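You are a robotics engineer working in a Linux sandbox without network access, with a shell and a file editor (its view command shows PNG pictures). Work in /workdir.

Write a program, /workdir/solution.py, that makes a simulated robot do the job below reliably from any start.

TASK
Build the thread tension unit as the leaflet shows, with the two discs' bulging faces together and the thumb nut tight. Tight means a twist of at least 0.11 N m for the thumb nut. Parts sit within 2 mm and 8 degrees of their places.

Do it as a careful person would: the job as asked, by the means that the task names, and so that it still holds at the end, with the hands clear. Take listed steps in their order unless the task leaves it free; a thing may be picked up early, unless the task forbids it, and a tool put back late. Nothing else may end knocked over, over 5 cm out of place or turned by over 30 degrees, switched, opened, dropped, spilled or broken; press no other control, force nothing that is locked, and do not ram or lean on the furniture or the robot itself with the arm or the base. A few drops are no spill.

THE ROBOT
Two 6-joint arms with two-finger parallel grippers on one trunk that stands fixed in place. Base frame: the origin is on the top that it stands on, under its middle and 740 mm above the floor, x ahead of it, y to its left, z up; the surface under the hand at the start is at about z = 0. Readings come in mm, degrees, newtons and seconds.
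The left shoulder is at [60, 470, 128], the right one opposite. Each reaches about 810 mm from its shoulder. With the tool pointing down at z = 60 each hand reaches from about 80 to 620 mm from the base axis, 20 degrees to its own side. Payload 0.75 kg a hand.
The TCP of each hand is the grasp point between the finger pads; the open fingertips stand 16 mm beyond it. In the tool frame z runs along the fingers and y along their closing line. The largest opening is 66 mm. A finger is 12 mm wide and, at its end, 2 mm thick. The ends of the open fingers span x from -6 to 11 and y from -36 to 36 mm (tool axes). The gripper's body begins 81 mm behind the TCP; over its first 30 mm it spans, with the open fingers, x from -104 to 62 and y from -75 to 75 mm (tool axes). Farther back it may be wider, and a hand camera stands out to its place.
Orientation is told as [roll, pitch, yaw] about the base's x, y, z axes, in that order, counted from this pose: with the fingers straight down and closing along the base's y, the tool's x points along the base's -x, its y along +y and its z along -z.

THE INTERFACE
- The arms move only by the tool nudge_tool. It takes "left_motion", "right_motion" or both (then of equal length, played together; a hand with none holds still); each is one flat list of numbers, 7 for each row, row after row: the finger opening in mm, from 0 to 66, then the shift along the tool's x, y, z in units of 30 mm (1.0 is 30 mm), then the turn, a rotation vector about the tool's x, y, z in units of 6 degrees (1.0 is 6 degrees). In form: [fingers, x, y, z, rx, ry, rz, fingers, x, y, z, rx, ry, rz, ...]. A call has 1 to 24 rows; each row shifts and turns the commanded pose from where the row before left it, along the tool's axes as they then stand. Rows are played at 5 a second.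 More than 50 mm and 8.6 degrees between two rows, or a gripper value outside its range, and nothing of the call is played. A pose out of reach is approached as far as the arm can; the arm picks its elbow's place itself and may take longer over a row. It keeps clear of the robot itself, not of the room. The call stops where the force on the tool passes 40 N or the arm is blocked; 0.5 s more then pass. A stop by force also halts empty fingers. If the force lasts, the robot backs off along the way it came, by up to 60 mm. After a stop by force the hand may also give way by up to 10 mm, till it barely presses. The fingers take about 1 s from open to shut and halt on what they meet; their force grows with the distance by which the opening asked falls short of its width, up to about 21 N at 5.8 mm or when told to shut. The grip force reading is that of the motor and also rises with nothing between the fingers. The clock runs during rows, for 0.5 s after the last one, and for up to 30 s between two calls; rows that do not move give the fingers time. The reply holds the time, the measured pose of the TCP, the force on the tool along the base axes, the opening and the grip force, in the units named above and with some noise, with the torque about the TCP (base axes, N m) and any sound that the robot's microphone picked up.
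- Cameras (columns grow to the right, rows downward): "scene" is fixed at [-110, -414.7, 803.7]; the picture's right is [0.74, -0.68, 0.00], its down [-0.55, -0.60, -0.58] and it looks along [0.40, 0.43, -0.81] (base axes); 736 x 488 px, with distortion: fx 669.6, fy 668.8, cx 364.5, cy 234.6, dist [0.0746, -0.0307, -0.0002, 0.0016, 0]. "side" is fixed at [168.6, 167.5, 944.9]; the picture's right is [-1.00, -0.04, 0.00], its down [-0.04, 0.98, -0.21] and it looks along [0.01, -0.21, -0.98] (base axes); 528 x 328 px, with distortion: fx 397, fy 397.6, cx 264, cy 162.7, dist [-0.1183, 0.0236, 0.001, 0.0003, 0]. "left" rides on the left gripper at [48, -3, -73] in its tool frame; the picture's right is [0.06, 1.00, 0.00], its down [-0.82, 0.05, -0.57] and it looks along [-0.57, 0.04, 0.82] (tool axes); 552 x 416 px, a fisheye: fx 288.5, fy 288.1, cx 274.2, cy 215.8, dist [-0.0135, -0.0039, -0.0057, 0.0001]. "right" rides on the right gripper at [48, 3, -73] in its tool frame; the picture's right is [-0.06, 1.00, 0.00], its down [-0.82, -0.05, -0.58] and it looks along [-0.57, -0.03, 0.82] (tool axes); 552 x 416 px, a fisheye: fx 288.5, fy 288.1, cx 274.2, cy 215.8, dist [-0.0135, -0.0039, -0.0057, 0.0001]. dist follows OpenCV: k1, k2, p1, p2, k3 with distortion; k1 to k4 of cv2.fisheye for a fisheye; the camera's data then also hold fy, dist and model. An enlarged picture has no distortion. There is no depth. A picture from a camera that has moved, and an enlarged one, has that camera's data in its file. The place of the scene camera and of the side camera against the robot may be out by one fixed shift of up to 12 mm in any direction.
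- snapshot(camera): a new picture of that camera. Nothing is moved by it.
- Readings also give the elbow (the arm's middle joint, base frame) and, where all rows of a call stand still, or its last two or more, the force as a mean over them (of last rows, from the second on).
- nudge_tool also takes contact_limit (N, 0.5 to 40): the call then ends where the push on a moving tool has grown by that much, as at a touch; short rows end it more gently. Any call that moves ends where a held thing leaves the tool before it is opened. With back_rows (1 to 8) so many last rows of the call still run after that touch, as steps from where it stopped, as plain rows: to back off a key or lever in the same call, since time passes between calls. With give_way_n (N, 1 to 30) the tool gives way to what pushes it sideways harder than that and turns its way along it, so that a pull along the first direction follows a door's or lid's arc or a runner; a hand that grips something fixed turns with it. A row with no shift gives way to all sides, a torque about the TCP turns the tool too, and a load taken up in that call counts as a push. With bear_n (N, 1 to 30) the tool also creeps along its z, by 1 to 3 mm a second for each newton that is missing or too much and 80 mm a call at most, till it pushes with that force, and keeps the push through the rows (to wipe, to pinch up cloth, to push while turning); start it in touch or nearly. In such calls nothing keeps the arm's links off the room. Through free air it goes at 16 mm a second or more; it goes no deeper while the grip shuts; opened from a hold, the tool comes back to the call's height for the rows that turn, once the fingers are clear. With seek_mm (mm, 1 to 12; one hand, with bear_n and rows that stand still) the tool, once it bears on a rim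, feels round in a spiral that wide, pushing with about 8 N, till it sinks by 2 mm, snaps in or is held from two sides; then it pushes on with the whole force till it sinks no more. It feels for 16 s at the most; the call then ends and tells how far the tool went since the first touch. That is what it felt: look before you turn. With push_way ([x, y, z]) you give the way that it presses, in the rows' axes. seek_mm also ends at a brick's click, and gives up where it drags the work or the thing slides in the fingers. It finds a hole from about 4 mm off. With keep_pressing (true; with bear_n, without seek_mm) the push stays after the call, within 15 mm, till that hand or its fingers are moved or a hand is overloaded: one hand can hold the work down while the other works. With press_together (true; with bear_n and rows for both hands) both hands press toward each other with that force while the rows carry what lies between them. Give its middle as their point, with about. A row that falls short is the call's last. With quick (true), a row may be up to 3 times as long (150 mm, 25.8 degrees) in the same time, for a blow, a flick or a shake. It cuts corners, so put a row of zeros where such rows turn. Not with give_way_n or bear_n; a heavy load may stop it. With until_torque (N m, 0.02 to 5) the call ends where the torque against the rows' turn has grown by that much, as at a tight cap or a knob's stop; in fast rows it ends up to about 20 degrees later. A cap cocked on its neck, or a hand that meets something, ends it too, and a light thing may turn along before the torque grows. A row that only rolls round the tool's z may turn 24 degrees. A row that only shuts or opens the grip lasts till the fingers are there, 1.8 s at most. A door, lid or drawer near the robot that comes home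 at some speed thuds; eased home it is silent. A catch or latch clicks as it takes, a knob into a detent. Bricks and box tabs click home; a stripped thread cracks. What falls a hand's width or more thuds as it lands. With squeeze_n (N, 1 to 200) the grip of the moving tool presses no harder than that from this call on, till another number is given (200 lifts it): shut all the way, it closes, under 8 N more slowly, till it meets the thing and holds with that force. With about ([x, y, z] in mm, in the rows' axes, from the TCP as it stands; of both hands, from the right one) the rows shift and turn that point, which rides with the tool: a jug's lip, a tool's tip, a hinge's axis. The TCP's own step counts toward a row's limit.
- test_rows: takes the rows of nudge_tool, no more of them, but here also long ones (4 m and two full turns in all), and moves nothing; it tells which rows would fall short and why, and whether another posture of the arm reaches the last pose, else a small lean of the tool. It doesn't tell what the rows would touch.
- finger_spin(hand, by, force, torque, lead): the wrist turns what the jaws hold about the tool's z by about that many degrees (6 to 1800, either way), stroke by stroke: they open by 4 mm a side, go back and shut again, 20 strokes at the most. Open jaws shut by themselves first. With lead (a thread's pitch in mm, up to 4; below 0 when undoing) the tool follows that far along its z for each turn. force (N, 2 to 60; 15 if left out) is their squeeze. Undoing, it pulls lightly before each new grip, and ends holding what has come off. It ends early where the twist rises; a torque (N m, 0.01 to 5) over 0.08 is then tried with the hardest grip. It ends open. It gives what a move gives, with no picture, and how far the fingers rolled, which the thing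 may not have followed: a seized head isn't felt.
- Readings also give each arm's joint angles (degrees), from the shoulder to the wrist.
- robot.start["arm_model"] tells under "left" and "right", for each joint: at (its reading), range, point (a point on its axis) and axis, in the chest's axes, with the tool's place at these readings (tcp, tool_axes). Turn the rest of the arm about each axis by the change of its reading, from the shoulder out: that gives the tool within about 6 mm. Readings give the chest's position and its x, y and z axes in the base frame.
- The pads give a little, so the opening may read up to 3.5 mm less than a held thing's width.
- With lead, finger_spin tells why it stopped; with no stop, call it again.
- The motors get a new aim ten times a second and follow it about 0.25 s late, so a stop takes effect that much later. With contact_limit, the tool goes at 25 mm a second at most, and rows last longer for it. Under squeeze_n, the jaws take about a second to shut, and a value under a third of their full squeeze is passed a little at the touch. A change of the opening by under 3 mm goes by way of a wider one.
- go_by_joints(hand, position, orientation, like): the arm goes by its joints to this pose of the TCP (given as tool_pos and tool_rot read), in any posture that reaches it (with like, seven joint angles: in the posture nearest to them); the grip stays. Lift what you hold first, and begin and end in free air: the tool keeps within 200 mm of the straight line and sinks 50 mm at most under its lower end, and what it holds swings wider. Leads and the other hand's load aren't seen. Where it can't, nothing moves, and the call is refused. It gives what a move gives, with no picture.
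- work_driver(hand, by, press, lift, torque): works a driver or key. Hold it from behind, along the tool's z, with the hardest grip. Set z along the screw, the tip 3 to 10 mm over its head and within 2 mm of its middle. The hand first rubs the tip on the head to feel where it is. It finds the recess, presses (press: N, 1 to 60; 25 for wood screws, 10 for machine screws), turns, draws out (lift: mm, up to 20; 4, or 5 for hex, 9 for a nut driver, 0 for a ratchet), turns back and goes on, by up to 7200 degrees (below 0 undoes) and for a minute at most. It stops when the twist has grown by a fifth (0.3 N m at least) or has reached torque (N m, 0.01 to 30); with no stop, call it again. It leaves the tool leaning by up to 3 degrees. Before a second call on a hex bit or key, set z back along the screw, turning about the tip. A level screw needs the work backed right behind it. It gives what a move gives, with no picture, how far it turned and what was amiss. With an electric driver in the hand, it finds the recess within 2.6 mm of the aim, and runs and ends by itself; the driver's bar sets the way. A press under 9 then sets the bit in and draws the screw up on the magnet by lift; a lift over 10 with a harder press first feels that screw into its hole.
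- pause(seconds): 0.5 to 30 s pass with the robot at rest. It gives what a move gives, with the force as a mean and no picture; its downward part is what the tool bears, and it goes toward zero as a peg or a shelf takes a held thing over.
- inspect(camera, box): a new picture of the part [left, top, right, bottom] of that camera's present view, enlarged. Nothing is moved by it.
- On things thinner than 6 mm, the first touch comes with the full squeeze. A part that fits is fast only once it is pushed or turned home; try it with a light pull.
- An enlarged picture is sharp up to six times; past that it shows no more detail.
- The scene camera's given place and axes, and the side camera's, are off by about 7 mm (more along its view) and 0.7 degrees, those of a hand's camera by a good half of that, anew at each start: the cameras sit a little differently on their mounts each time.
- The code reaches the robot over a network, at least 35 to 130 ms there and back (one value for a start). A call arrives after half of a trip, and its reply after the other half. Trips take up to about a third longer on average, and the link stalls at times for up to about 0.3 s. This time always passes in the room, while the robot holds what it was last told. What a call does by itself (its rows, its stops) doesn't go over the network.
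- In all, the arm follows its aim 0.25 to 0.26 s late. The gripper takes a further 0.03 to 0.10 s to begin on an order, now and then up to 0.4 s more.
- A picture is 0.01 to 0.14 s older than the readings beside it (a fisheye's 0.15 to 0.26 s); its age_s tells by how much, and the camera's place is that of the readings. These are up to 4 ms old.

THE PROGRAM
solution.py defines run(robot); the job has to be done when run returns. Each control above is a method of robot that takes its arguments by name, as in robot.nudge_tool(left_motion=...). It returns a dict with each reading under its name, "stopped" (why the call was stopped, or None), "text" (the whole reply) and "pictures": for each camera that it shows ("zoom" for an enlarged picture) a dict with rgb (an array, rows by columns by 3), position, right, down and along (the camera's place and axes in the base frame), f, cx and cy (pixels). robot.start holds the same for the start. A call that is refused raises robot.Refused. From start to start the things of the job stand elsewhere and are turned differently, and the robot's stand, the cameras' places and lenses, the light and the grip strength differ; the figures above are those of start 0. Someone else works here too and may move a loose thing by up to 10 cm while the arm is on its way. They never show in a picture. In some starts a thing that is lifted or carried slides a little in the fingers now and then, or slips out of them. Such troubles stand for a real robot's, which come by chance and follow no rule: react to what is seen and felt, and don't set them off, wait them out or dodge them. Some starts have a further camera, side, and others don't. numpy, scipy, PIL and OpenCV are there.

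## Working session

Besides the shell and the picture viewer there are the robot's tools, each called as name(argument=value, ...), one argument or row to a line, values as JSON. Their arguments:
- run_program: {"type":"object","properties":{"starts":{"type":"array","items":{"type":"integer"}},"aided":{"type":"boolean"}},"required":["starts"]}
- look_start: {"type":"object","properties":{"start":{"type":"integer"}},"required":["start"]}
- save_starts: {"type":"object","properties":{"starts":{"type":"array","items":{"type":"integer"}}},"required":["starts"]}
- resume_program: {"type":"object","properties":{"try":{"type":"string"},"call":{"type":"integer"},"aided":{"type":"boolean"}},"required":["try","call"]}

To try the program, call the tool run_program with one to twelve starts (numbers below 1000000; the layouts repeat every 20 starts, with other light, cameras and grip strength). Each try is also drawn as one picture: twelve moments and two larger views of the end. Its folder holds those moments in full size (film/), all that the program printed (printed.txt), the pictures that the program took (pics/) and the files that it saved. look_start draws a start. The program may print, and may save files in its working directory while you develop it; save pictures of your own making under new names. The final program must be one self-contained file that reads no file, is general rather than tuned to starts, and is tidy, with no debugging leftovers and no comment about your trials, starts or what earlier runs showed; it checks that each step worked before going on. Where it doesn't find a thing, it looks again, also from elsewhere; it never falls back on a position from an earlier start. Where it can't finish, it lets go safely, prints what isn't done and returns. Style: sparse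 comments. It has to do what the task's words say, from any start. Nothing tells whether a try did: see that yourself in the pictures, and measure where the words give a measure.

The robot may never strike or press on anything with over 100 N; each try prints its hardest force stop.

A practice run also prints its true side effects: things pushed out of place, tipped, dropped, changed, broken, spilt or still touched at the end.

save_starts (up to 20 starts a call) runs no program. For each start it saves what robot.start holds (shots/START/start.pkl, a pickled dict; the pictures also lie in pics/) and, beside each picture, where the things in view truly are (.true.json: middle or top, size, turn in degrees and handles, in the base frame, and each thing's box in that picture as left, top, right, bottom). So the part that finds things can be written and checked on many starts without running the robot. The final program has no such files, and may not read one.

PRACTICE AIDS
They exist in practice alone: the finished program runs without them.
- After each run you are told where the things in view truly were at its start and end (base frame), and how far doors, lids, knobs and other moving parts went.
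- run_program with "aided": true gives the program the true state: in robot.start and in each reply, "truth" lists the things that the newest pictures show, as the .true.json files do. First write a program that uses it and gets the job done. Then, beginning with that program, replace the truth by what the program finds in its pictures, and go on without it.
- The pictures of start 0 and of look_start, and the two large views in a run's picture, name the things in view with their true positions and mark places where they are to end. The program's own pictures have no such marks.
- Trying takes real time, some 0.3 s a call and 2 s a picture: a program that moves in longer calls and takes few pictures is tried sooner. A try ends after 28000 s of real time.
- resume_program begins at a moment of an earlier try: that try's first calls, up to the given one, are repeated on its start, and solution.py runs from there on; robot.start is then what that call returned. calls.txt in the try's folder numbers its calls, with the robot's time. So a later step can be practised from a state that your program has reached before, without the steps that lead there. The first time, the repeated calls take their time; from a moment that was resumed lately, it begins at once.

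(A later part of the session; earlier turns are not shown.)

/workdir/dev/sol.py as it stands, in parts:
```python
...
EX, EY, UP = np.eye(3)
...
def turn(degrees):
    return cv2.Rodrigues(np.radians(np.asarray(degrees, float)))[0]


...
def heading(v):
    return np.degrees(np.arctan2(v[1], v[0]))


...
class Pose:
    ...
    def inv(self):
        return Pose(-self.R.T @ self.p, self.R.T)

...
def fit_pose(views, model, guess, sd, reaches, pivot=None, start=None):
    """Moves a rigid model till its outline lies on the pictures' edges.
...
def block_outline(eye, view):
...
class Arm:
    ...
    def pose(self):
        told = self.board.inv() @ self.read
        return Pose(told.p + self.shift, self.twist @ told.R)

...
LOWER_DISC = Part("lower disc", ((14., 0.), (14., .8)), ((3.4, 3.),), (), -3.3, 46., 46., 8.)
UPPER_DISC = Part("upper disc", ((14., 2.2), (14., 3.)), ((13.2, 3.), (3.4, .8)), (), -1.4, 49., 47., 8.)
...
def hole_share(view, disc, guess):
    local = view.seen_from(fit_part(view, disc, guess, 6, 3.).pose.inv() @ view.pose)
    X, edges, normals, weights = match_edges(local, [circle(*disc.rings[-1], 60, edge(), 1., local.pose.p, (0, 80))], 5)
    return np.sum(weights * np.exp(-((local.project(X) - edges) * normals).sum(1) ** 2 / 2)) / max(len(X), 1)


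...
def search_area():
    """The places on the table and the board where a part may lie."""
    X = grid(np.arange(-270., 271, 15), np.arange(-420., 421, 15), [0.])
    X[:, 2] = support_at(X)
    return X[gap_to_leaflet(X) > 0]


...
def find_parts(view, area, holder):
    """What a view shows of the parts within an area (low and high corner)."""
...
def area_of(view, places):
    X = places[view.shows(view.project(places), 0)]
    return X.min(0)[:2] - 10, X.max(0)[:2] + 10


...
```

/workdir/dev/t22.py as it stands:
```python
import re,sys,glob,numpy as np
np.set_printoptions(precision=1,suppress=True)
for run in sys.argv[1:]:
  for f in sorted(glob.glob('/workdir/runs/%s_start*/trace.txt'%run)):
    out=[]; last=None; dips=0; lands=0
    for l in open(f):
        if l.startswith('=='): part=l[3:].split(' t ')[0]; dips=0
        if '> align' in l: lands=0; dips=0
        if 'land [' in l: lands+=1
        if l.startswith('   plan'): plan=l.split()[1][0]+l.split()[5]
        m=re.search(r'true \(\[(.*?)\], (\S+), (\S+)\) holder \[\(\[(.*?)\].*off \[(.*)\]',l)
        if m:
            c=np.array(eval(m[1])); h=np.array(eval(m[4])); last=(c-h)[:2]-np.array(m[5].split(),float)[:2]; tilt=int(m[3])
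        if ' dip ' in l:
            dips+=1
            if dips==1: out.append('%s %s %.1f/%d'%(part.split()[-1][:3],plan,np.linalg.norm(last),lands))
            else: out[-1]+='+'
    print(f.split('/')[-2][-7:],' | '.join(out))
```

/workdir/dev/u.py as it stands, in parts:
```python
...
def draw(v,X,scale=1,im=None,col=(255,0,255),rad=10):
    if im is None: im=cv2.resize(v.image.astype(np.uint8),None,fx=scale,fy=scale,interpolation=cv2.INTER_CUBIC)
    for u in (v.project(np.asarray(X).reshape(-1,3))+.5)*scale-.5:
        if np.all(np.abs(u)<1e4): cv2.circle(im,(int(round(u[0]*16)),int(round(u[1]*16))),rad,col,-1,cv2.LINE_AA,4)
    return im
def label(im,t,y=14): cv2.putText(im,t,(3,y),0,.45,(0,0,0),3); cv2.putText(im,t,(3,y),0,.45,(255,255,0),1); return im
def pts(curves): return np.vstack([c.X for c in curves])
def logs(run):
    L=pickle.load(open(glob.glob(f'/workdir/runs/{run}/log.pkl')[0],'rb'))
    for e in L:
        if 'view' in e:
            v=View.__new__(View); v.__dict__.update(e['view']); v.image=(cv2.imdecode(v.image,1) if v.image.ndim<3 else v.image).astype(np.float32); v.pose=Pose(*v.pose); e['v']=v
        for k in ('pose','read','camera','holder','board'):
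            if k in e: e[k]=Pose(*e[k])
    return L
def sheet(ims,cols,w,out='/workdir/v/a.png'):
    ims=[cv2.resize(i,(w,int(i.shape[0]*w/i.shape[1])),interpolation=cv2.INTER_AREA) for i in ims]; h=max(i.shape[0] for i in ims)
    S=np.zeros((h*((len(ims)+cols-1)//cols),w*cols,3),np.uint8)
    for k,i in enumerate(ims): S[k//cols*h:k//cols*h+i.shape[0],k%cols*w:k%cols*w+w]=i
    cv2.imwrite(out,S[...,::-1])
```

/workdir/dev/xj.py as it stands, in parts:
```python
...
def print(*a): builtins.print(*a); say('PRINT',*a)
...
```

```bash
cd /workdir && cp dev/sol.py dev/sol_024.py && head -150 runs/024_start55/trace.txt | cut -c1-220
```

```text
== lower disc t 0 call 0 at [0. 0. 0.]
  > survey call 0 t 0
   found [ -9.21 -10.8 ] {'lower disc': ([-49.0, -195.0, 19.0], 0.96), 'upper disc': ([-57.0, 127.0, 19.0], 0.91), 'thumb nut': ([116.0, 79.0, 11.0], 0.99), 'dial': ([3.0, 77.0, 11.0], 0.99), 'spring cup': ([6.0, -120.0,
   plan right roll 2 lean 10 True room 51
  > hover call 13 t 6
  > calibrate call 13 t 6
    tips [ 6.96  0.83 17.33] 0.82
    sight 0.54 n153 shift [-4.38 -1.31  1.38] [ 0.49 -0.36  2.71] sd [0.78 0.99 0.52 0.09 0.21 0.12]
    land [1.18 1.25 4.5 ]
    sight 0.36 n100 shift [-5.21 -0.76  1.37] [ 0.41 -0.61  2.91] sd [0.43 1.37 0.54 0.09 0.18 0.2 ]
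  > recognise call 20 t 22
    fit#13 recognise 0.93 at [ -40.63 -183.95   19.43] d [0.11 0.35 0.43] tilt 0.4
  > grasp call 20 t 22
    land [-0.23  0.24  0.54]
    slide miss [ 0.3 -0.5  0.8] op 26.3
  > thread call 23 t 28
  > align call 23 t 28
    land [-1.23 -0.63 -1.75]
    sight 0.43 n96 shift [-4.79 -1.59  2.92] [ 0.54 -0.64  2.9 ] sd [0.38 0.86 0.33 0.1  0.13 0.17]
    fit#15 align 0.76 at [ -0.88  -0.92 103.31] d [-0.06  0.55 -0.49] tilt 0.3
    held [-1.29 -0.09 -1.68] axis [-0.17 -0.01] true ([209.0, 59.0, 104.0], -91.0, 0) holder [([220.0, 70.0, 51.0], -90.0, 0)] off [-0.9  -0.98 13.4 ]
    holder True [ -9.44 -10.27] -89.7 z 2.92 [ 0.54 -0.64  2.9 ]
    land [-0.18  0.58  0.6 ]
    fit#16 align 0.77 at [-0.14  0.64 93.32] d [ 0.02  0.05 -0.08] tilt 0.1
    held [-1.32 -0.09 -1.61] axis [-0.17 -0.01] true ([210.0, 61.0, 94.0], -91.0, 0) holder [([220.0, 70.0, 51.0], -90.0, 0)] off [-0.15  0.63  3.33]
    holder False [ -9.44 -10.27] -89.7 z 2.92 [ 0.54 -0.64  2.9 ]
    land [ 0.07 -0.28  0.33]
    fit#17 align 0.78 at [ 0.11 -0.26 93.17] d [ 0.01 -0.01  0.03] tilt 0.1
    held [-1.33 -0.1  -1.63] axis [-0.17 -0.01] true ([210.0, 60.0, 94.0], -91.0, 0) holder [([220.0, 70.0, 51.0], -90.0, 0)] off [ 0.12 -0.26  3.16]
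    holder False [ -9.44 -10.27] -89.7 z 2.92 [ 0.54 -0.64  2.9 ]
    land [ 0.12  0.03 -0.74]
    fit#18 align 0.75 at [ 0.09 -0.01 92.1 ] d [-0.02 -0.03  0.04] tilt 0.2
    held [-1.31 -0.1  -1.67] axis [-0.18 -0.01] true ([210.0, 60.0, 93.0], -91.0, 0) holder [([220.0, 70.0, 51.0], -90.0, 0)] off [ 0.1  -0.01  2.09]
    holder False [ -9.44 -10.27] -89.7 z 2.92 [ 0.54 -0.64  2.9 ]
    land [ 0.14 -0.19  1.69]
    fit#19 align 0.77 at [ 0.1  -0.19 94.46] d [ 0.    0.01 -0.03] tilt 0.2
    held [-1.31 -0.09 -1.64] axis [-0.17 -0.01] true ([210.0, 60.0, 95.0], -91.0, 0) holder [([220.0, 70.0, 51.0], -90.0, 0)] off [ 0.1  -0.2   4.47]
    holder False [ -9.44 -10.27] -89.7 z 2.92 [ 0.54 -0.64  2.9 ]
    land [ 0.45  0.1  -2.23]
    fit#20 align 0.77 at [ 0.44  0.04 90.62] d [-0.02 -0.02  0.05] tilt 0.2
    held [-1.3  -0.08 -1.69] axis [-0.17 -0.01] true ([210.0, 60.0, 91.0], -91.0, 0) holder [([220.0, 70.0, 51.0], -90.0, 0)] off [0.44 0.04 0.61]
    holder False [ -9.44 -10.27] -89.7 z 2.92 [ 0.54 -0.64  2.9 ]
    land [-0.07 -0.92  0.61]
    land [0.53 0.58 1.01]
    fit#21 align 0.76 at [ 0.55  0.61 93.79] d [ 0.01  0.01 -0.03] tilt 0.1
    held [-1.31 -0.09 -1.67] axis [-0.17 -0.01] true ([210.0, 61.0, 95.0], -91.0, 0) holder [([220.0, 70.0, 51.0], -90.0, 0)] off [0.55 0.6  3.79]
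    holder False [ -9.44 -10.27] -89.7 z 2.92 [ 0.54 -0.64  2.9 ]
    land [ 0.24 -1.41 -2.11]
    land [ 1.04 -0.11  1.79]
    land [0.34 0.19 1.89]
    fit#22 align 0.76 at [ 0.36  0.25 94.66] d [ 0.    0.02 -0.03] tilt 0.2
    held [-1.32 -0.09 -1.64] axis [-0.17 -0.01] true ([210.0, 61.0, 96.0], -91.0, 0) holder [([220.0, 70.0, 51.0], -90.0, 0)] off [0.36 0.25 4.66]
    holder False [ -9.44 -10.27] -89.7 z 2.92 [ 0.54 -0.64  2.9 ]
    land [ 0.14 -0.51 -0.34]
    fit#23 align 0.78 at [ 0.11 -0.52 92.42] d [ 0.01  0.02 -0.04] tilt 0.2
    held [-1.34 -0.09 -1.6 ] axis [-0.17 -0.01] true ([210.0, 60.0, 93.0], -91.0, 0) holder [([220.0, 70.0, 51.0], -90.0, 0)] off [ 0.11 -0.52  2.43]
    holder False [ -9.44 -10.27] -89.7 z 2.92 [ 0.54 -0.64  2.9 ]
    land [-0.23 -0.9   0.33]
    fit#24 align 0.77 at [-0.25 -0.92 93.19] d [ 0.   -0.04  0.05] tilt 0.1
    held [-1.31 -0.1  -1.65] axis [-0.17 -0.02] true ([210.0, 59.0, 94.0], -91.0, 0) holder [([220.0, 70.0, 51.0], -90.0, 0)] off [-0.25 -0.91  3.18]
    holder False [ -9.44 -10.27] -89.7 z 2.92 [ 0.54 -0.64  2.9 ]
    land [-0.42 -0.12 -0.82]
    fit#25 align 0.76 at [-0.46 -0.13 91.97] d [-0.01  0.01 -0.01] tilt 0.2
    held [-1.32 -0.09 -1.64] axis [-0.17 -0.02] true ([209.0, 60.0, 93.0], -91.0, 0) holder [([220.0, 70.0, 51.0], -90.0, 0)] off [-0.46 -0.13  1.97]
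    holder False [ -9.44 -10.27] -89.7 z 2.92 [ 0.54 -0.64  2.9 ]
    land [ 0.48 -0.61 -1.53]
    fit#26 align 0.78 at [ 0.45 -0.66 91.28] d [-0.01  0.    0.  ] tilt 0.2
    held [-1.32 -0.09 -1.65] axis [-0.17 -0.02] true ([210.0, 60.0, 92.0], -91.0, 1) holder [([220.0, 70.0, 51.0], -90.0, 0)] off [ 0.45 -0.65  1.27]
    holder False [ -9.44 -10.27] -89.7 z 2.92 [ 0.54 -0.64  2.9 ]
    land [ 0.27 -0.81 -0.52]
    fit#27 align 0.78 at [ 0.25 -0.79 92.27] d [ 0.   -0.01 -0.  ] tilt 0.2
    held [-1.31 -0.09 -1.65] axis [-0.17 -0.02] true ([210.0, 60.0, 93.0], -91.0, 0) holder [([220.0, 70.0, 51.0], -90.0, 0)] off [ 0.25 -0.79  2.27]
    holder False [ -9.44 -10.27] -89.7 z 2.92 [ 0.54 -0.64  2.9 ]
    land [0.98 0.58 0.77]
    fit#28 align 0.77 at [ 1.06  0.61 93.5 ] d [-0.01  0.06 -0.08] tilt 0.4
    held [-1.35 -0.07 -1.58] axis [-0.17 -0.02] true ([211.0, 61.0, 94.0], -91.0, 1) holder [([220.0, 70.0, 51.0], -90.0, 0)] off [1.05 0.6  3.51]
    holder False [ -9.44 -10.27] -89.7 z 2.92 [ 0.54 -0.64  2.9 ]
    land [-0.44 -0.58 -1.09]
    fit#29 align 0.77 at [-0.44 -0.6  91.72] d [ 0.01 -0.01  0.01] tilt 0.0
    held [-1.34 -0.08 -1.58] axis [-0.17 -0.02] true ([209.0, 60.0, 93.0], -91.0, 0) holder [([220.0, 70.0, 51.0], -90.0, 0)] off [-0.44 -0.6   1.72]
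    holder False [ -9.44 -10.27] -89.7 z 2.92 [ 0.54 -0.64  2.9 ]
    land [-0.43 -1.29 -2.18]
    land [ 0.57 -0.99 -0.68]
    fit#30 align 0.79 at [ 0.6  -1.08 92.14] d [ 0.01 -0.02  0.02] tilt 0.3
    held [-1.33 -0.09 -1.6 ] axis [-0.17 -0.02] true ([210.0, 59.0, 93.0], -91.0, 1) holder [([220.0, 70.0, 51.0], -90.0, 0)] off [ 0.6  -1.08  2.13]
    holder False [ -9.44 -10.27] -89.7 z 2.92 [ 0.54 -0.64  2.9 ]
    land [ 1.39 -0.31  1.63]
    land [ 0.49 -0.01  1.23]
    fit#31 align 0.78 at [ 0.46  0.04 94.  ] d [ 0.01  0.02 -0.03] tilt 0.2
    held [-1.35 -0.09 -1.57] axis [-0.17 -0.01] true ([210.0, 60.0, 95.0], -91.0, 0) holder [([220.0, 70.0, 51.0], -90.0, 0)] off [0.46 0.04 4.  ]
    holder False [ -9.44 -10.27] -89.7 z 2.92 [ 0.54 -0.64  2.9 ]
    land [-0.02 -0.5   0.4 ]
    fit#32 align 0.79 at [-0.05 -0.5  93.19] d [ 0.01  0.01 -0.01] tilt 0.2
    held [-1.36 -0.1  -1.56] axis [-0.17 -0.02] true ([210.0, 60.0, 94.0], -91.0, 0) holder [([220.0, 70.0, 51.0], -90.0, 0)] off [-0.05 -0.5   3.19]
    holder False [ -9.44 -10.27] -89.7 z 2.92 [ 0.54 -0.64  2.9 ]
    land [0.89 0.21 1.2 ]
    fit#33 align 0.77 at [ 0.87  0.19 94.07] d [-0.02 -0.04  0.07] tilt 0.1
    held [-1.33 -0.09 -1.63] axis [-0.17 -0.01] true ([211.0, 61.0, 95.0], -91.0, 0) holder [([220.0, 70.0, 51.0], -90.0, 0)] off [0.87 0.2  4.06]
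    holder False [ -9.44 -10.27] -89.7 z 2.92 [ 0.54 -0.64  2.9 ]
    land [ 0.56 -0.3  -0.35]
    fit#34 align 0.80 at [ 0.57 -0.32 92.46] d [ 0. -0.  0.] tilt 0.1
    held [-1.33 -0.09 -1.63] axis [-0.17 -0.01] true ([210.0, 60.0, 93.0], -91.0, 1) holder [([220.0, 70.0, 51.0], -90.0, 0)] off [ 0.57 -0.32  2.46]
    holder False [ -9.44 -10.27] -89.7 z 2.92 [ 0.54 -0.64  2.9 ]
    land [ 0.37 -0.71  0.56]
    fit#35 align 0.80 at [ 0.41 -0.66 93.31] d [ 0.01  0.02 -0.05] tilt 0.2
    held [-1.34 -0.09 -1.59] axis [-0.17 -0.01] true ([210.0, 60.0, 95.0], -91.0, 1) holder [([220.0, 70.0, 51.0], -90.0, 0)] off [ 0.41 -0.66  3.32]
    holder False [ -9.44 -10.27] -89.7 z 2.92 [ 0.54 -0.64  2.9 ]
    land [-0.63 -0.3   0.52]
    fit#36 align 0.75 at [-0.61 -0.29 93.33] d [ 0.01 -0.    0.01] tilt 0.1
    held [-1.34 -0.11 -1.6 ] axis [-0.17 -0.01] true ([209.0, 60.0, 94.0], -91.0, 0) holder [([220.0, 70.0, 51.0], -90.0, 0)] off [-0.61 -0.28  3.33]
    holder False [ -9.44 -10.27] -89.7 z 2.92 [ 0.54 -0.64  2.9 ]
    land [-0.12 -0.49 -1.37]
    fit#37 align 0.80 at [-0.2  -0.57 91.5 ] d [-0.02 -0.05  0.07] tilt 0.2
    held [-1.31 -0.1  -1.66] axis [-0.17 -0.01] true ([210.0, 60.0, 92.0], -91.0, 0) holder [([220.0, 70.0, 51.0], -90.0, 0)] off [-0.19 -0.56  1.49]
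    holder False [ -9.44 -10.27] -89.7 z 2.92 [ 0.54 -0.64  2.9 ]
    land [ 0.86 -1.23 -1.11]
    fit#38 align 0.79 at [ 0.85 -1.22 91.65] d [ 0.01  0.02 -0.04] tilt 0.2
    held [-1.32 -0.1  -1.63] axis [-0.17 -0.02] true ([211.0, 59.0, 93.0], -91.0, 0) holder [([220.0, 70.0, 51.0], -90.0, 0)] off [ 0.85 -1.22  1.66]
    holder False [ -9.44 -10.27] -89.7 z 2.92 [ 0.54 -0.64  2.9 ]
    land [-0.41  0.28  0.26]
    fit#39 align 0.75 at [-0.46  0.27 93.07] d [-0.01 -0.    0.01] tilt 0.1
    held [-1.32 -0.09 -1.64] axis [-0.17 -0.01] true ([209.0, 61.0, 94.0], -91.0, 0) holder [([220.0, 70.0, 51.0], -90.0, 0)] off [-0.46  0.28  3.07]
    holder False [ -9.44 -10.27] -89.7 z 2.92 [ 0.54 -0.64  2.9 ]
    land [ 0.17 -0.21 -0.33]
    fit#40 align 0.77 at [ 0.17 -0.22 92.49] d [ 0.   -0.01  0.02] tilt 0.0
    held [-1.32 -0.1  -1.66] axis [-0.17 -0.02] true ([210.0, 60.0, 93.0], -91.0, 0) holder [([220.0, 70.0, 51.0], -90.0, 0)] off [ 0.17 -0.22  2.48]
    holder False [ -9.44 -10.27] -89.7 z 2.92 [ 0.54 -0.64  2.9 ]
PRINT Once more, as the lower disc could not be lined up with the stud.
  > recover call 81 t 102
    slide miss [ 0.5  -0.2  -2.28] op 26.3
  > survey call 82 t 104
   found [ -9.21 -10.82] {'lower disc': ([-49.0, -195.0, 19.0], 0.96), 'upper disc': ([-57.0, 127.0, 19.0], 0.91), 'thumb nut': ([116.0, 79.0, 11.0], 0.99), 'dial': ([3.0, 77.0, 11.0], 0.99), 'spring cup': ([6.0, -120.0,
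== lower disc t 108.1 call 85 at [0. 0. 0.]
  > thread call 85 t 108
  > align call 85 t 108
    land [1.16 0.43 1.08]
    sight 0.43 n96 shift [-4.63 -1.44  2.46] [ 0.53 -0.71  2.83] sd [0.38 0.79 0.33 0.1  0.13 0.16]
    fit#43 align 0.60 at [  1.55   0.99 103.71] d [ 0.22  0.37 -0.91] tilt 0.1
    fit#43 align 0.78 at [  1.38   0.7  104.35] d [-0.06 -0.17  0.23] tilt 2.5
    held [-1.35 -0.11 -1.38] axis [-0.22 -0.03] true ([211.0, 60.0, 106.0], -92.0, 3) holder [([220.0, 70.0, 51.0], -90.0, 0)] off [ 1.38  0.7  14.36]
    holder True [ -9.42 -10.7 ] -89.8 z 2.47 [ 0.53 -0.71  2.83]
    land [ 0.53 -0.58  0.89]
    land [-0.37 -0.77 -0.61]
    land [-0.97 -0.07  1.39]
    land [ 0.73 -0.58 -1.41]
    land [-0.07 -0.18 -0.31]
    fit#44 align 0.69 at [ 0.44  1.26 90.74] d [ 0.48  1.47 -1.75] tilt 0.4
    held [-2.3  -0.11  0.32] axis [-0.22 -0.03] true ([209.0, 59.0, 94.0], -92.0, 4) holder [([220.0, 70.0, 51.0], -90.0, 0)] off [0.36 1.02 1.04]
    holder False [ -9.42 -10.7 ] -89.8 z 2.47 [ 0.53 -0.71  2.83]
    land [-0.06 -0.66  0.36]
```

```bash
cd /workdir && cat dev/show.py dev/u.py; python3 dev/show.py 024_start55 15 16 14
```

```text
import sys; sys.path.insert(0,'/workdir/dev')
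from u import *
run=sys.argv[1]; L=logs(run); ims=[]
P={p.name:p for p in PARTS}
for a in sys.argv[2:]:
    plain=a.endswith('p'); k=int(a.rstrip('p')); e=L[k]; v=e['v']; im=v.image.astype(np.uint8).copy()
    if not plain and e.get('fits'):
        f=max(e['fits'],key=lambda f:f['share']); pose=Pose(*f['pose']); w=v.seen_from(Pose(*f['cam']))
        X=pose@pts(part_outline(P[f['name']])(pose.inv()@w.pose.p,w)); im=draw(w,X,im=im,rad=14)
    ims.append(label(im,'%d %s %s'%(k,e['part'],e['step'])))
sheet(ims,min(len(ims),3 if len(ims)<7 else 4),420 if len(ims)<7 else 340)
import sys,pickle,json,glob,os; sys.path.insert(0,'/workdir/dev')
os.environ['OMP_NUM_THREADS']='1'
from sol import *
from v0 import save
np.set_printoptions(precision=2, suppress=True, linewidth=200)
def start(s): return pickle.load(open(f'/workdir/shots/{s}/start.pkl','rb'))
def truth(s): return json.load(open(f'/workdir/shots/{s}/pics/000_scene.true.json'))['things']
def rd(r,h):
    a=r[h+'_tool_rot']; return Pose(r[h+'_tool_pos'],turn(UP*a[2])@turn(EY*a[1])@turn(EX*a[0])@TOOL_DOWN)
def draw(v,X,scale=1,im=None,col=(255,0,255),rad=10):
    if im is None: im=cv2.resize(v.image.astype(np.uint8),None,fx=scale,fy=scale,interpolation=cv2.INTER_CUBIC)
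    for u in (v.project(np.asarray(X).reshape(-1,3))+.5)*scale-.5:
        if np.all(np.abs(u)<1e4): cv2.circle(im,(int(round(u[0]*16)),int(round(u[1]*16))),rad,col,-1,cv2.LINE_AA,4)
    return im
def label(im,t,y=14): cv2.putText(im,t,(3,y),0,.45,(0,0,0),3); cv2.putText(im,t,(3,y),0,.45,(255,255,0),1); return im
def pts(curves): return np.vstack([c.X for c in curves])
def logs(run):
    L=pickle.load(open(glob.glob(f'/workdir/runs/{run}/log.pkl')[0],'rb'))
    for e in L:
        if 'view' in e:
            v=View.__new__(View); v.__dict__.update(e['view']); v.image=(cv2.imdecode(v.image,1) if v.image.ndim<3 else v.image).astype(np.float32); v.pose=Pose(*v.pose); e['v']=v
        for k in ('pose','read','camera','holder','board'):
            if k in e: e[k]=Pose(*e[k])
    return L
def sheet(ims,cols,w,out='/workdir/v/a.png'):
    ims=[cv2.resize(i,(w,int(i.shape[0]*w/i.shape[1])),interpolation=cv2.INTER_AREA) for i in ims]; h=max(i.shape[0] for i in ims)
    S=np.zeros((h*((len(ims)+cols-1)//cols),w*cols,3),np.uint8)
    for k,i in enumerate(ims): S[k//cols*h:k//cols*h+i.shape[0],k%cols*w:k%cols*w+w]=i
    cv2.imwrite(out,S[...,::-1])
```

View /workdir/v/a.png

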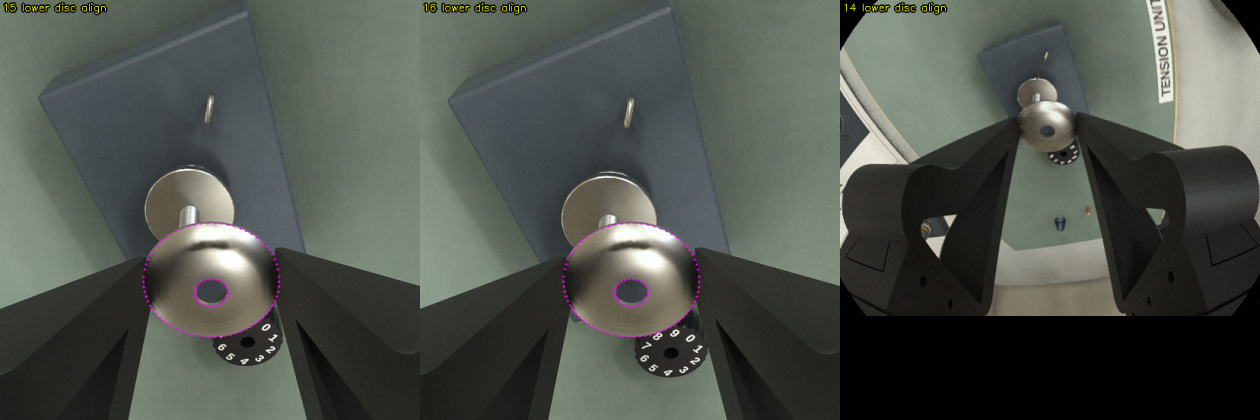

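```bash
cd /workdir && cat > dev/t23.py <<'E'
import sys; sys.path.insert(0,'/workdir/dev')
from u import *
ims=[]
for run in sys.argv[1:]:
    L=logs(run); e=L[0]; v=e['v']
    for H in (Pose(),Pose([-9.2,-10.8,0],turn(UP*-89.7))):
        fit=fit_pose([v],block_outline,H,[8,8,.5,.1,.1,8],(30,20,12,6,4,2))
        print(run,fit.pose.p,heading(fit.pose.R[:,0]),fit.share,fit.count)
        ims.append(draw(v,fit.pose@pts(block_outline(fit.pose.inv()@v.pose.p,v)),rad=14))
sheet(ims,2,480)
E
python3 dev/t23.py 024_start55; grep -h -m1 found runs/02[0-4]_*/trace.txt | cut -c1-28 | tr '\n' ' '
```

```text
024_start55 [ 0.72 -0.78  0.09] 0.06531726517649585 0.6764705882352942 92
024_start55 [ -9.18 -10.76   0.  ] -89.99321933962679 0.4264705882352941 58
   found [ 0.45 -0.35] {'low    found [ 0.98 -0.27] {'low    found [-0.02 -0.41] {'low    found [ 0.51 -0.49] {'low    found [-0.52  1.49] {'upp    found [1.42 0.68] {'lower    found [ 0.44 -0.25] {'upp    found [ 0.68 -0.43] {'low    found [ 0.75 -0.38] {'low    found [ 0.58 -0.6 ] {'low    found [ 0.7  -0.46] {'low    found [ 0.53 -0.39] {'low    found [ 0.6  -0.86] {'low    found [ 0.65 -0.47] {'low    found [0.52 0.39] {'lower    found [ 0.57 -0.43] {'low    found [ 0.57 -0.54] {'low    found [ 1.54 -0.11] {'low    found [ 0.47 -0.81] {'upp    found [ 0.5  -0.33] {'low    found [ 1.22 -3.12] {'low    found [ 0.36 -1.62] {'low    found [ 0.32 -0.55] {'low    found [-0.53 -0.28] {'low    found [ -9.21 -10.8 ] {'l    found [-0.47 -0.02] {'upp    found [-0.39  2.54] {'low    found [ 0.57 -0.29] {'low 
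```

View /workdir/v/a.png

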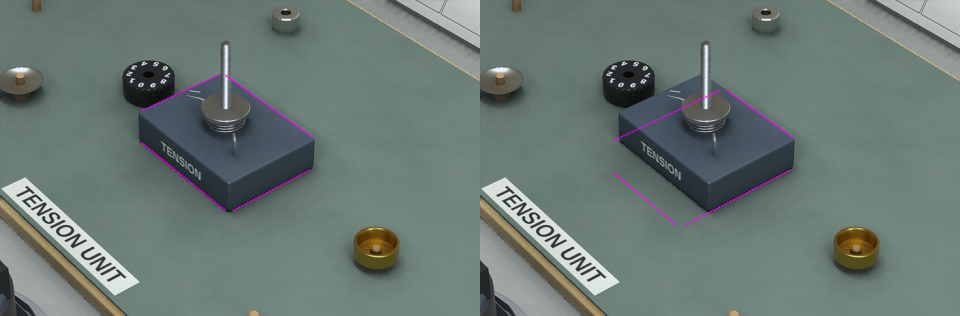

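```bash
cd /workdir && grep -n PRINT runs/024_start55/trace.txt; awk '/holder is not where/{f=1} f' runs/024_start55/trace.txt | cut -c1-200 | head -70; echo; grep -B14 -A10 PRINT.*Once runs/024_start40/trace.txt | cut -c1-260;  grep -B10 -A8 PRINT.*Once runs/024_start57/trace.txt | cut -c1-260
```

```text
128:PRINT Once more, as the lower disc could not be lined up with the stud.
237:PRINT Once more, as the lower disc could not be lined up with the stud.
359:PRINT Once more, as the lower disc could not be lined up with the stud.
372:PRINT Once more, as the holder is not where it was seen.
377:PRINT Once more, as the right arm was stopped.
395:PRINT Stopped, as something is in the way at the lower disc.
397:PRINT Not done: lower disc, upper disc, spring cup, spring, stop washer, dial, thumb nut
398:PRINT left 7 pics 111 t 317 real 593
PRINT Once more, as the holder is not where it was seen.
  > recover call 209 t 280
    slide miss [-1.2   1.2  -2.28] op 26.3
  > survey call 210 t 282
    STOP nudge_tool stopped in row 7 (right hand): the held thing left the tool; the commanded pose is now the measured one
PRINT Once more, as the right arm was stopped.
  > recover call 211 t 284
    slide miss [-1.6  4.4  4.3] op 41.4
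== lower disc t 286.7 call 213 at [0. 0. 0.]
  > survey call 213 t 287
   found [ -9.2  -10.82] {'lower disc': ([-48.0, -87.0, 11.0], 0.99), 'upper disc': ([-57.0, 127.0, 19.0], 0.91), 'thumb nut': ([116.0, 79.0, 11.0], 0.99), 'dial': ([3.0, 77.0, 11.0], 0.99), 'stop was
   plan left roll 3 lean -0 True room 16
  > hover call 225 t 290
  > calibrate call 225 t 290
    tips [ 4.81 -7.49 17.77] 0.81
    sight 0.56 n157 shift [-1.26 -8.   -0.21] [ 1.38 -3.66 -2.55] sd [0.8  1.1  0.44 0.1  0.21 0.11]
    land [ 0.58 -0.81  1.59]
    sight 0.35 n53 shift [-3.2  -7.59 -0.08] [ 1.59 -3.85 -2.78] sd [0.94 1.92 1.33 0.33 0.25 0.44]
  > recognise call 232 t 306
    fit#110 recognise 0.94 at [-35.4  -73.11  15.61] d [-0.4   1.35  4.61] tilt 0.5
  > grasp call 232 t 306
    land [-1.52 -2.47  4.62]
    land [-2.62 -2.97  4.82]
PRINT Stopped, as something is in the way at the lower disc.
  > leave call 234 t 311
PRINT Not done: lower disc, upper disc, spring cup, spring, stop washer, dial, thumb nut
PRINT left 7 pics 111 t 317 real 593

    held [-0.02  0.09  3.55] axis [-0.01 -0.  ] true ([220.0, 20.0, 87.0], -77.0, 1) holder [([220.0, 20.0, 51.0], -90.0, 0)] off [-0.16 -0.67 -6.85]
    slide miss [-0.4   0.29  0.1 ] op 22.9
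    slide miss [-0.49 -1.5  -4.24] op 37.8
  > is_seated call 77 t 110
    holder True [ 0.82 -0.21] 0.2 z -3.21 [-0.18 -0.62 -2.17]
    fit#35 is_seated 0.80 at [-0.98  0.44  0.26] d [-0.15  0.23  0.26] tilt 0.1
   seated True
== spring t 110.5 call 78 at [-145.41   55.44    0.  ]
   plan left roll -62 lean 26 True room 5
  > hover call 78 t 110
    land [0.88 0.1  0.05]
    sight 0.57 n44 shift [-6.75 -8.85  0.28] [-1.32  0.35  0.34] sd [1.02 2.   1.73 0.43 0.5  0.26]
  > recognise call 83 t 123
    fit#37 recognise 0.10 at [-139.66   53.39   -6.45] d [ 6.58 -2.26 -6.45] tilt 0.0
PRINT Once more, as the spring is not where it was seen.
  > recover call 83 t 123
    slide miss [-1.51  1.09 -2.07] op 38.5
== spring t 127.1 call 85 at [0. 0. 0.]
  > survey call 85 t 127
   found [-0.91 -0.91] {'thumb nut': ([94.0, 140.0, 11.0], 1.0), 'dial': ([79.0, 203.0, 11.0], 0.99), 'stop washer': ([50.0, -207.0, 19.0], 0.93), 'spring': ([-190.0, 110.0, 0.0], 0.67)}
   plan left roll 170 lean -0 True room 18
  > hover call 116 t 133
    land [ 1.04 -0.07  0.08]
    sight 0.53 n49 shift [-8.51 -8.49 -0.22] [-0.89  0.51  0.06] sd [1.01 1.89 1.35 0.3  0.44 0.25]
  > recognise call 119 t 149
== upper disc t 59.3 call 44 at [-113.22  -16.08   11.  ]
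   plan left roll 114 lean -0 True room 5
  > hover call 44 t 59
  > calibrate call 45 t 64
    tips [ 6.93 -7.24 13.87] 0.73
    sight 0.56 n165 shift [-4.09  5.17  0.68] [-1.12 -2.21  1.3 ] sd [0.71 1.14 0.45 0.09 0.18 0.09]
    land [ 2.27 -1.11  5.08]
    sight 0.33 n66 shift [-6.53  3.9  -1.64] [-1.58 -1.84  1.17] sd [0.25 0.87 0.82 0.34 0.22 0.21]
  > recognise call 52 t 74
    fit#25 recognise 0.30 at [-107.24  -20.93    4.27] d [ 5.87 -1.94 -6.73] tilt 0.0
PRINT Once more, as the upper disc is not where it was seen.
  > recover call 52 t 74
    slide miss [-2.   -0.61  0.18] op 50.0
== upper disc t 78.7 call 54 at [0. 0. 0.]
  > survey call 54 t 79
   found [-0.54  1.8 ] {'upper disc': ([-61.0, 125.0, 19.0], 0.99), 'thumb nut': ([82.0, -60.0, 11.0], 1.0), 'dial': ([121.0, 137.0, 11.0], 1.0), 'spring cup': ([5.0, -121.0, 16.0], 0.96), 'stop washer': ([50.0, -207.0, 19.0], 0.94), 'spring': ([-95.0, -28.0, 
   plan left roll -5 lean -0 True room 26
  > hover call 87 t 82
    land [-1.58 -0.8   1.46]
```

```bash
cd /workdir && head -4 runs/024_start57/trace.txt | cut -c1-420; python3 - <<'E'
import sys; sys.path.insert(0,'/workdir/dev')
from u import *
L=logs('024_start57'); ims=[]
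area=search_area()
for k,e in enumerate(L[1:13],1):
    if e['kind']!='tile': break
    v=e['v']; F=find_parts(v,area_of(v,area),e['holder'])
    F=[s for s in F if s.part is LOWER_DISC]
    for s in F: print(k,s.place,round(s.score,2),[round(hole_share(v,d,Pose(s.place)),2) for d in (LOWER_DISC,UPPER_DISC)])
    if F: ims.append(label(draw(v,np.array([s.place for s in F]),rad=60),str(k)))
sheet(ims,3,420)
E
```

```text
== lower disc t 0 call 0 at [0. 0. 0.]
  > survey call 0 t 0
   found [-0.39  2.54] {'lower disc': ([-51.0, -193.0, 19.0], 0.95), 'thumb nut': ([82.0, -57.0, 11.0], 0.98), 'stop washer': ([49.0, -204.0, 19.0], 0.85), 'spring cup': ([6.0, -114.0, 16.0], 0.83), 'spring': ([-91.0, -22.0, 11.0], 0.75), 'upper disc': ([-113.0, -16.0, 11.0], 0.5)}
   plan right roll 1 lean 10 True room 51
1 [-113.22  -16.08   11.  ] 0.5 [np.float64(0.43), np.float64(0.72)]
1 [-107.14  -37.36   11.  ] 0.28 [np.float64(0.68), np.float64(0.59)]
1 [ -50.5 -193.1   19. ] 0.95 [np.float64(0.96), np.float64(0.0)]
3 [ -49.5 -193.1   19. ] 0.94 [np.float64(0.96), np.float64(0.0)]
7 [-113.22  -15.06   11.  ] 0.48 [np.float64(0.38), np.float64(0.56)]
7 [-110.18  -37.36   11.  ] 0.31 [np.float64(0.55), np.float64(0.74)]
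8 [-113.22  -15.06   11.  ] 0.49 [np.float64(0.35), np.float64(0.44)]
8 [-109.16  -37.36   11.  ] 0.32 [np.float64(0.55), np.float64(0.83)]
8 [ -49.5 -193.1   19. ] 0.94 [np.float64(0.97), np.float64(0.0)]
10 [ -49.5 -193.1   19. ] 0.94 [np.float64(0.97), np.float64(0.0)]
11 [-113.22  -15.06   11.  ] 0.38 [np.float64(0.53), np.float64(0.48)]
11 [-110.18  -37.36   11.  ] 0.32 [np.float64(0.61), np.float64(0.76)]
11 [ -50.5 -193.1   19. ] 0.94 [np.float64(0.97), np.float64(0.0)]
```

View /workdir/v/a.png

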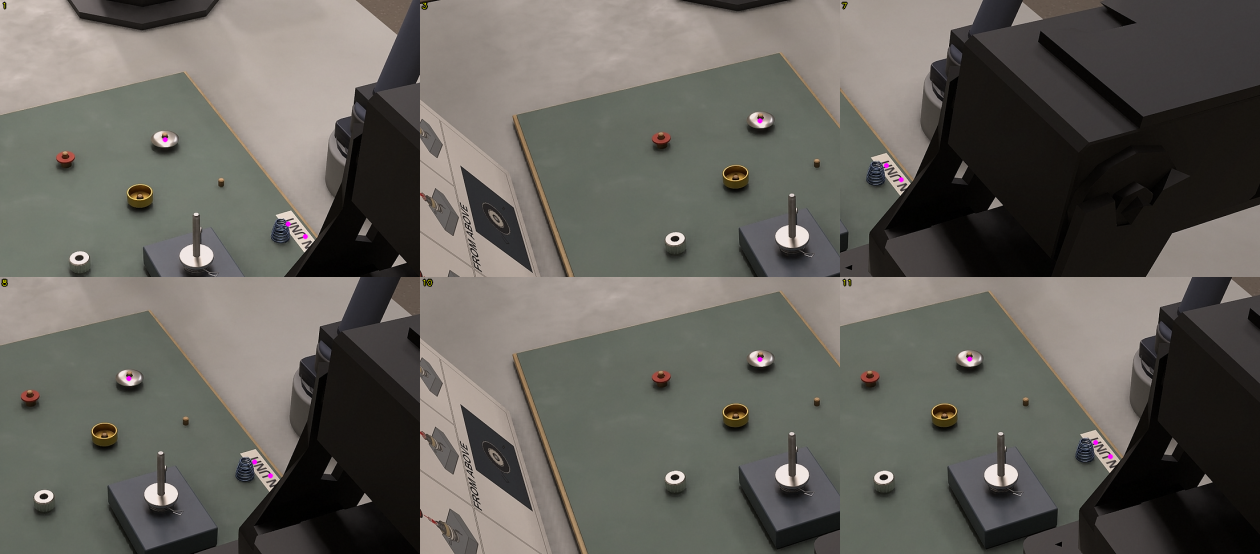

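```bash
cd /workdir && cat > dev/t24.py <<'E'
import sys,re,glob,numpy as np
np.set_printoptions(precision=1,suppress=True)
for f in sorted(sum((glob.glob('/workdir/runs/%s_*/trace.txt'%r) for r in sys.argv[1:]),[])):
    part='';first=False;out=[];n=0
    L=open(f).read().split('\n')
    for i,l in enumerate(L):
        if l.startswith('=='): part=l[3:l.index(' t ')]
        m=re.search(r"held \[(.*?)\] axis \[(.*?)\] true \(\[(.*?)\], (.*?), (.*?)\)",l)
        if m:
            d=re.search(r' d \[(.*?)\]',L[i-1]); d=np.array(d[1].split(),float); tilt=float(m[5]) if m[5]!='None' else -1
            share=float(re.search(r'fit#\d+ \w+ ([\d.]+)',L[i-1])[1])
            if np.abs(d[:2]).max()>1.5 or abs(d[2])>3 or tilt>5: out.append('%s:%s t%.0f s%.2f'%(part,d,tilt,share))
    print(f[14:25],len(out),'; '.join(out[:6]))
E
python3 dev/t24.py 020 022 024; python3 dev/t22.py 024 | tail -30
```

```text
020_start0/ 0 
020_start2/ 0 
020_start4/ 0 
020_start6/ 0 
020_start7/ 0 
020_start9/ 0 
022_start20 4 upper disc:[ 0.1 -0.2  0.7] t180 s0.88; upper disc:[-0.   0.1  0.1] t180 s0.89; upper disc:[-0.  0.  0.] t179 s0.83; spring:[ 0.  -2.1 -1.4] t0 s0.78
022_start21 3 upper disc:[0.4 0.2 1.1] t179 s0.86; upper disc:[-0.1  0.1  0.2] t180 s0.86; upper disc:[-0.  0.  0.] t179 s0.82
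022_start23 4 upper disc:[-0.   0.3  0.5] t180 s0.87; upper disc:[-0.   0.   0.1] t180 s0.87; upper disc:[-0.  0. -0.] t179 s0.77; spring:[ 1.2  2.5 -2.1] t1 s0.82
022_start25 8 upper disc:[ 0.6 -0.1  0.8] t180 s0.89; upper disc:[-0.   0.1  0.1] t180 s0.90; upper disc:[-0.   0.   0.1] t179 s0.85; spring:[ 1.8  5.6 -2.2] t1 s0.78; spring:[ 0.  -0.  -0.1] t7 s0.90; spring:[ 0.   0.  -0.1] t7 s0.88
022_start27 6 lower disc:[-0.9 -1.6  1.4] t1 s0.74; upper disc:[ 0.6 -0.4  1. ] t179 s0.83; upper disc:[-0.1  0.1  0.1] t179 s0.83; upper disc:[-0.  0.  0.] t179 s0.83; spring cup:[ 0.5 -1.6  4.4] t1 s0.92; spring:[-0.6 -0.4 -0.1] t14 s0.71
022_start28 4 upper disc:[0.2 0.2 0.6] t180 s0.85; upper disc:[-0.   0.   0.1] t180 s0.82; upper disc:[-0.  0.  0.] t179 s0.79; spring:[ 1.2 -3.6  1.6] t1 s0.81
022_start29 3 upper disc:[0.1 0.3 1. ] t180 s0.85; upper disc:[-0.1  0.1  0.2] t180 s0.86; upper disc:[-0.  0.  0.] t179 s0.82
022_start30 5 upper disc:[0.1 0.1 0.3] t180 s0.84; upper disc:[-0.1  0.2  0.3] t177 s0.81; upper disc:[ 0.1 -0.1 -0.3] t178 s0.81; spring:[ 0.4  0.7 -1.2] t8 s0.84; spring:[ 0.3  0.5 -1. ] t9 s0.82
022_start31 6 upper disc:[0.1 0.1 0.8] t179 s0.77; upper disc:[-0.   0.1  0.1] t179 s0.80; upper disc:[-0.   0.   0.1] t179 s0.84; upper disc:[-0.  0.  0.] t179 s0.84; spring cup:[ 0.  0. -0.] t8 s0.88; spring cup:[-0. -0.  0.] t10 s0.83
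022_start32 11 upper disc:[-0.1 -0.2  0.9] t180 s0.80; upper disc:[-0.   0.   0.1] t180 s0.85; upper disc:[ 0. -0. -0.] t180 s0.86; upper disc:[-0.  0.  0.] t179 s0.82; spring:[ 1.5 -1.4 -3.5] t1 s0.75; spring:[ 0.  -0.  -0.3] t9 s0.74
022_start33 5 upper disc:[1.1 0.1 0.6] t180 s0.84; upper disc:[-0.   0.1  0.1] t180 s0.84; upper disc:[-0.   0.   0.1] t179 s0.80; spring:[ 0.9 -1.6 -4. ] t2 s0.63; spring:[ 0.7 -1.6 -3.1] t1 s0.61
022_start34 6 lower disc:[ 1.9  0.7 -1.2] t0 s0.75; upper disc:[0.1 0.1 0.8] t180 s0.84; upper disc:[-0.   0.1  0.1] t179 s0.86; upper disc:[ 0. -0.  0.] t180 s0.88; upper disc:[-0. -0. -0.] t179 s0.85; spring cup:[-0.  -1.   3.3] t1 s0.90
024_start40 5 upper disc:[-0.3 -0.3  0.8] t180 s0.84; upper disc:[-0.   0.1  0.1] t179 s0.87; upper disc:[-0.  0.  0.] t180 s0.84; upper disc:[0. 0. 0.] t179 s0.81; thumb nut:[-0.1 -0.1  0.2] t10 s0.78
024_start47 4 upper disc:[ 0.4 -0.1  0.8] t179 s0.87; upper disc:[-0.   0.   0.1] t180 s0.89; upper disc:[-0.   0.   0.1] t179 s0.82; spring:[ 0.  -0.1 -0. ] t20 s0.75
024_start48 4 upper disc:[-0.4 -0.1  1. ] t180 s0.84; upper disc:[-0.1  0.1  0.2] t180 s0.84; upper disc:[-0.   0.   0.1] t179 s0.79; spring:[ 2.1 -3.  -0.6] t1 s0.73
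024_start50 3 upper disc:[-0.2 -0.3  0.8] t180 s0.83; upper disc:[-0.   0.1  0.1] t180 s0.81; upper disc:[-0.  0.  0.] t179 s0.80
024_start52 4 upper disc:[-0.8  0.2  0.4] t180 s0.84; upper disc:[-0.  0.  0.] t180 s0.85; upper disc:[ 0. -0. -0.] t180 s0.86; upper disc:[ 0. -0. -0.] t179 s0.81
024_start54 6 lower disc:[1.4 1.8 0. ] t1 s0.84; lower disc:[ 0.8  1.6 -1.1] t1 s0.89; upper disc:[-0.7 -0.4  0.6] t180 s0.84; upper disc:[-0.   0.1  0.1] t180 s0.86; upper disc:[-0.  0.  0.] t179 s0.84; stop washer:[ 1.6  1.5 -0.6] t1 s0.77
024_start55 2 lower disc:[ 0.6  1.9 -2. ] t4 s0.85; lower disc:[-0.6 -1.7  1.6] t1 s0.83
024_start56 4 upper disc:[-0.5  0.1  0.4] t180 s0.87; upper disc:[-0.   0.   0.1] t180 s0.90; upper disc:[-0.  0.  0.] t179 s0.83; spring:[ 1.6 -0.1  2.2] t1 s0.84
024_start57 7 upper disc:[-0.5 -0.6  0.8] t180 s0.86; upper disc:[-0.   0.1  0.1] t180 s0.86; upper disc:[ 0.1  0.1 -1.4] t177 s0.84; upper disc:[ 0.1 -0.2 -0.5] t179 s0.82; spring:[ 0.3 -0.9 -4.7] t0 s0.83; spring:[ 0.6 -2.  -3.9] t0 s0.77
024_start58 5 upper disc:[-0.1  0.3  0.2] t179 s0.89; upper disc:[-0.   0.   0.1] t179 s0.89; upper disc:[-0. -0.  0.] t179 s0.91; upper disc:[-0.   0.   0.1] t179 s0.81; spring cup:[0.2 1.4 3.1] t0 s0.92
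start40 dis r-0 0.5/3 | dis l-0 0.7/3 | cup r-0 0.7/3 | spr l-0 1.2/6 | was r-0 0.9/2+ | dia l-0 0.6/9 | nut l-0 1.5/4
start47 dis r18 1.3/5+ | dis l-0 0.3/3 | cup r18 0.3/4 | spr l-0 1.0/5 | was r18 0.1/5 | dia r18 0.5/2+ | nut l-0 0.6/2
start48 dis r-0 0.6/2 | dis l-0 1.1/2 | cup r-0 0.5/10 | spr l10 1.1/4 | was r-0 0.4/4+ | dia l-0 0.9/5 | nut l-0 0.8/3
start50 dis r10 0.3/7 | dis l-0 0.4/5 | cup r10 0.3/5 | spr r10 1.0/3 | was r10 0.7/3 | dia l26 0.9/9 | nut l-0 1.4/3
start52 dis r10 0.7/6+ | dis l-0 0.4/5 | cup l-0 0.3/5 | spr l-0 0.7/7 | was r10 0.9/7 | dia r18 0.7/7+ | nut l-0 0.8/5
start54 dis r18 0.7/13 | dis l-0 0.3/4 | cup r18 0.9/12 | spr l-0 0.5/4 | was r18 0.8/11+ | dia l-0 0.3/8+ | nut l-0 0.9/11
start55 
start56 dis r18 0.4/4 | dis l-0 0.3/4 | cup r18 1.3/2 | spr l-0 0.8/5 | was r18 0.3/7 | dia l-0 0.5/3 | nut l-0 0.7/6
start57 dis r10 0.7/9 | dis l-0 0.8/5 | cup l-0 0.7/3 | spr l-0 2.0/7 | was r10 0.6/4+ | dia l-0 0.5/6 | nut l-0 0.3/7
start58 dis r10 0.3/4 | dis l-0 0.7/3 | cup r-0 1.3/3 | spr l-0 2.9/8 | was r-0 2.3/7+ | dia l-0 1.1/3+ | nut l-0 1.6/5
```

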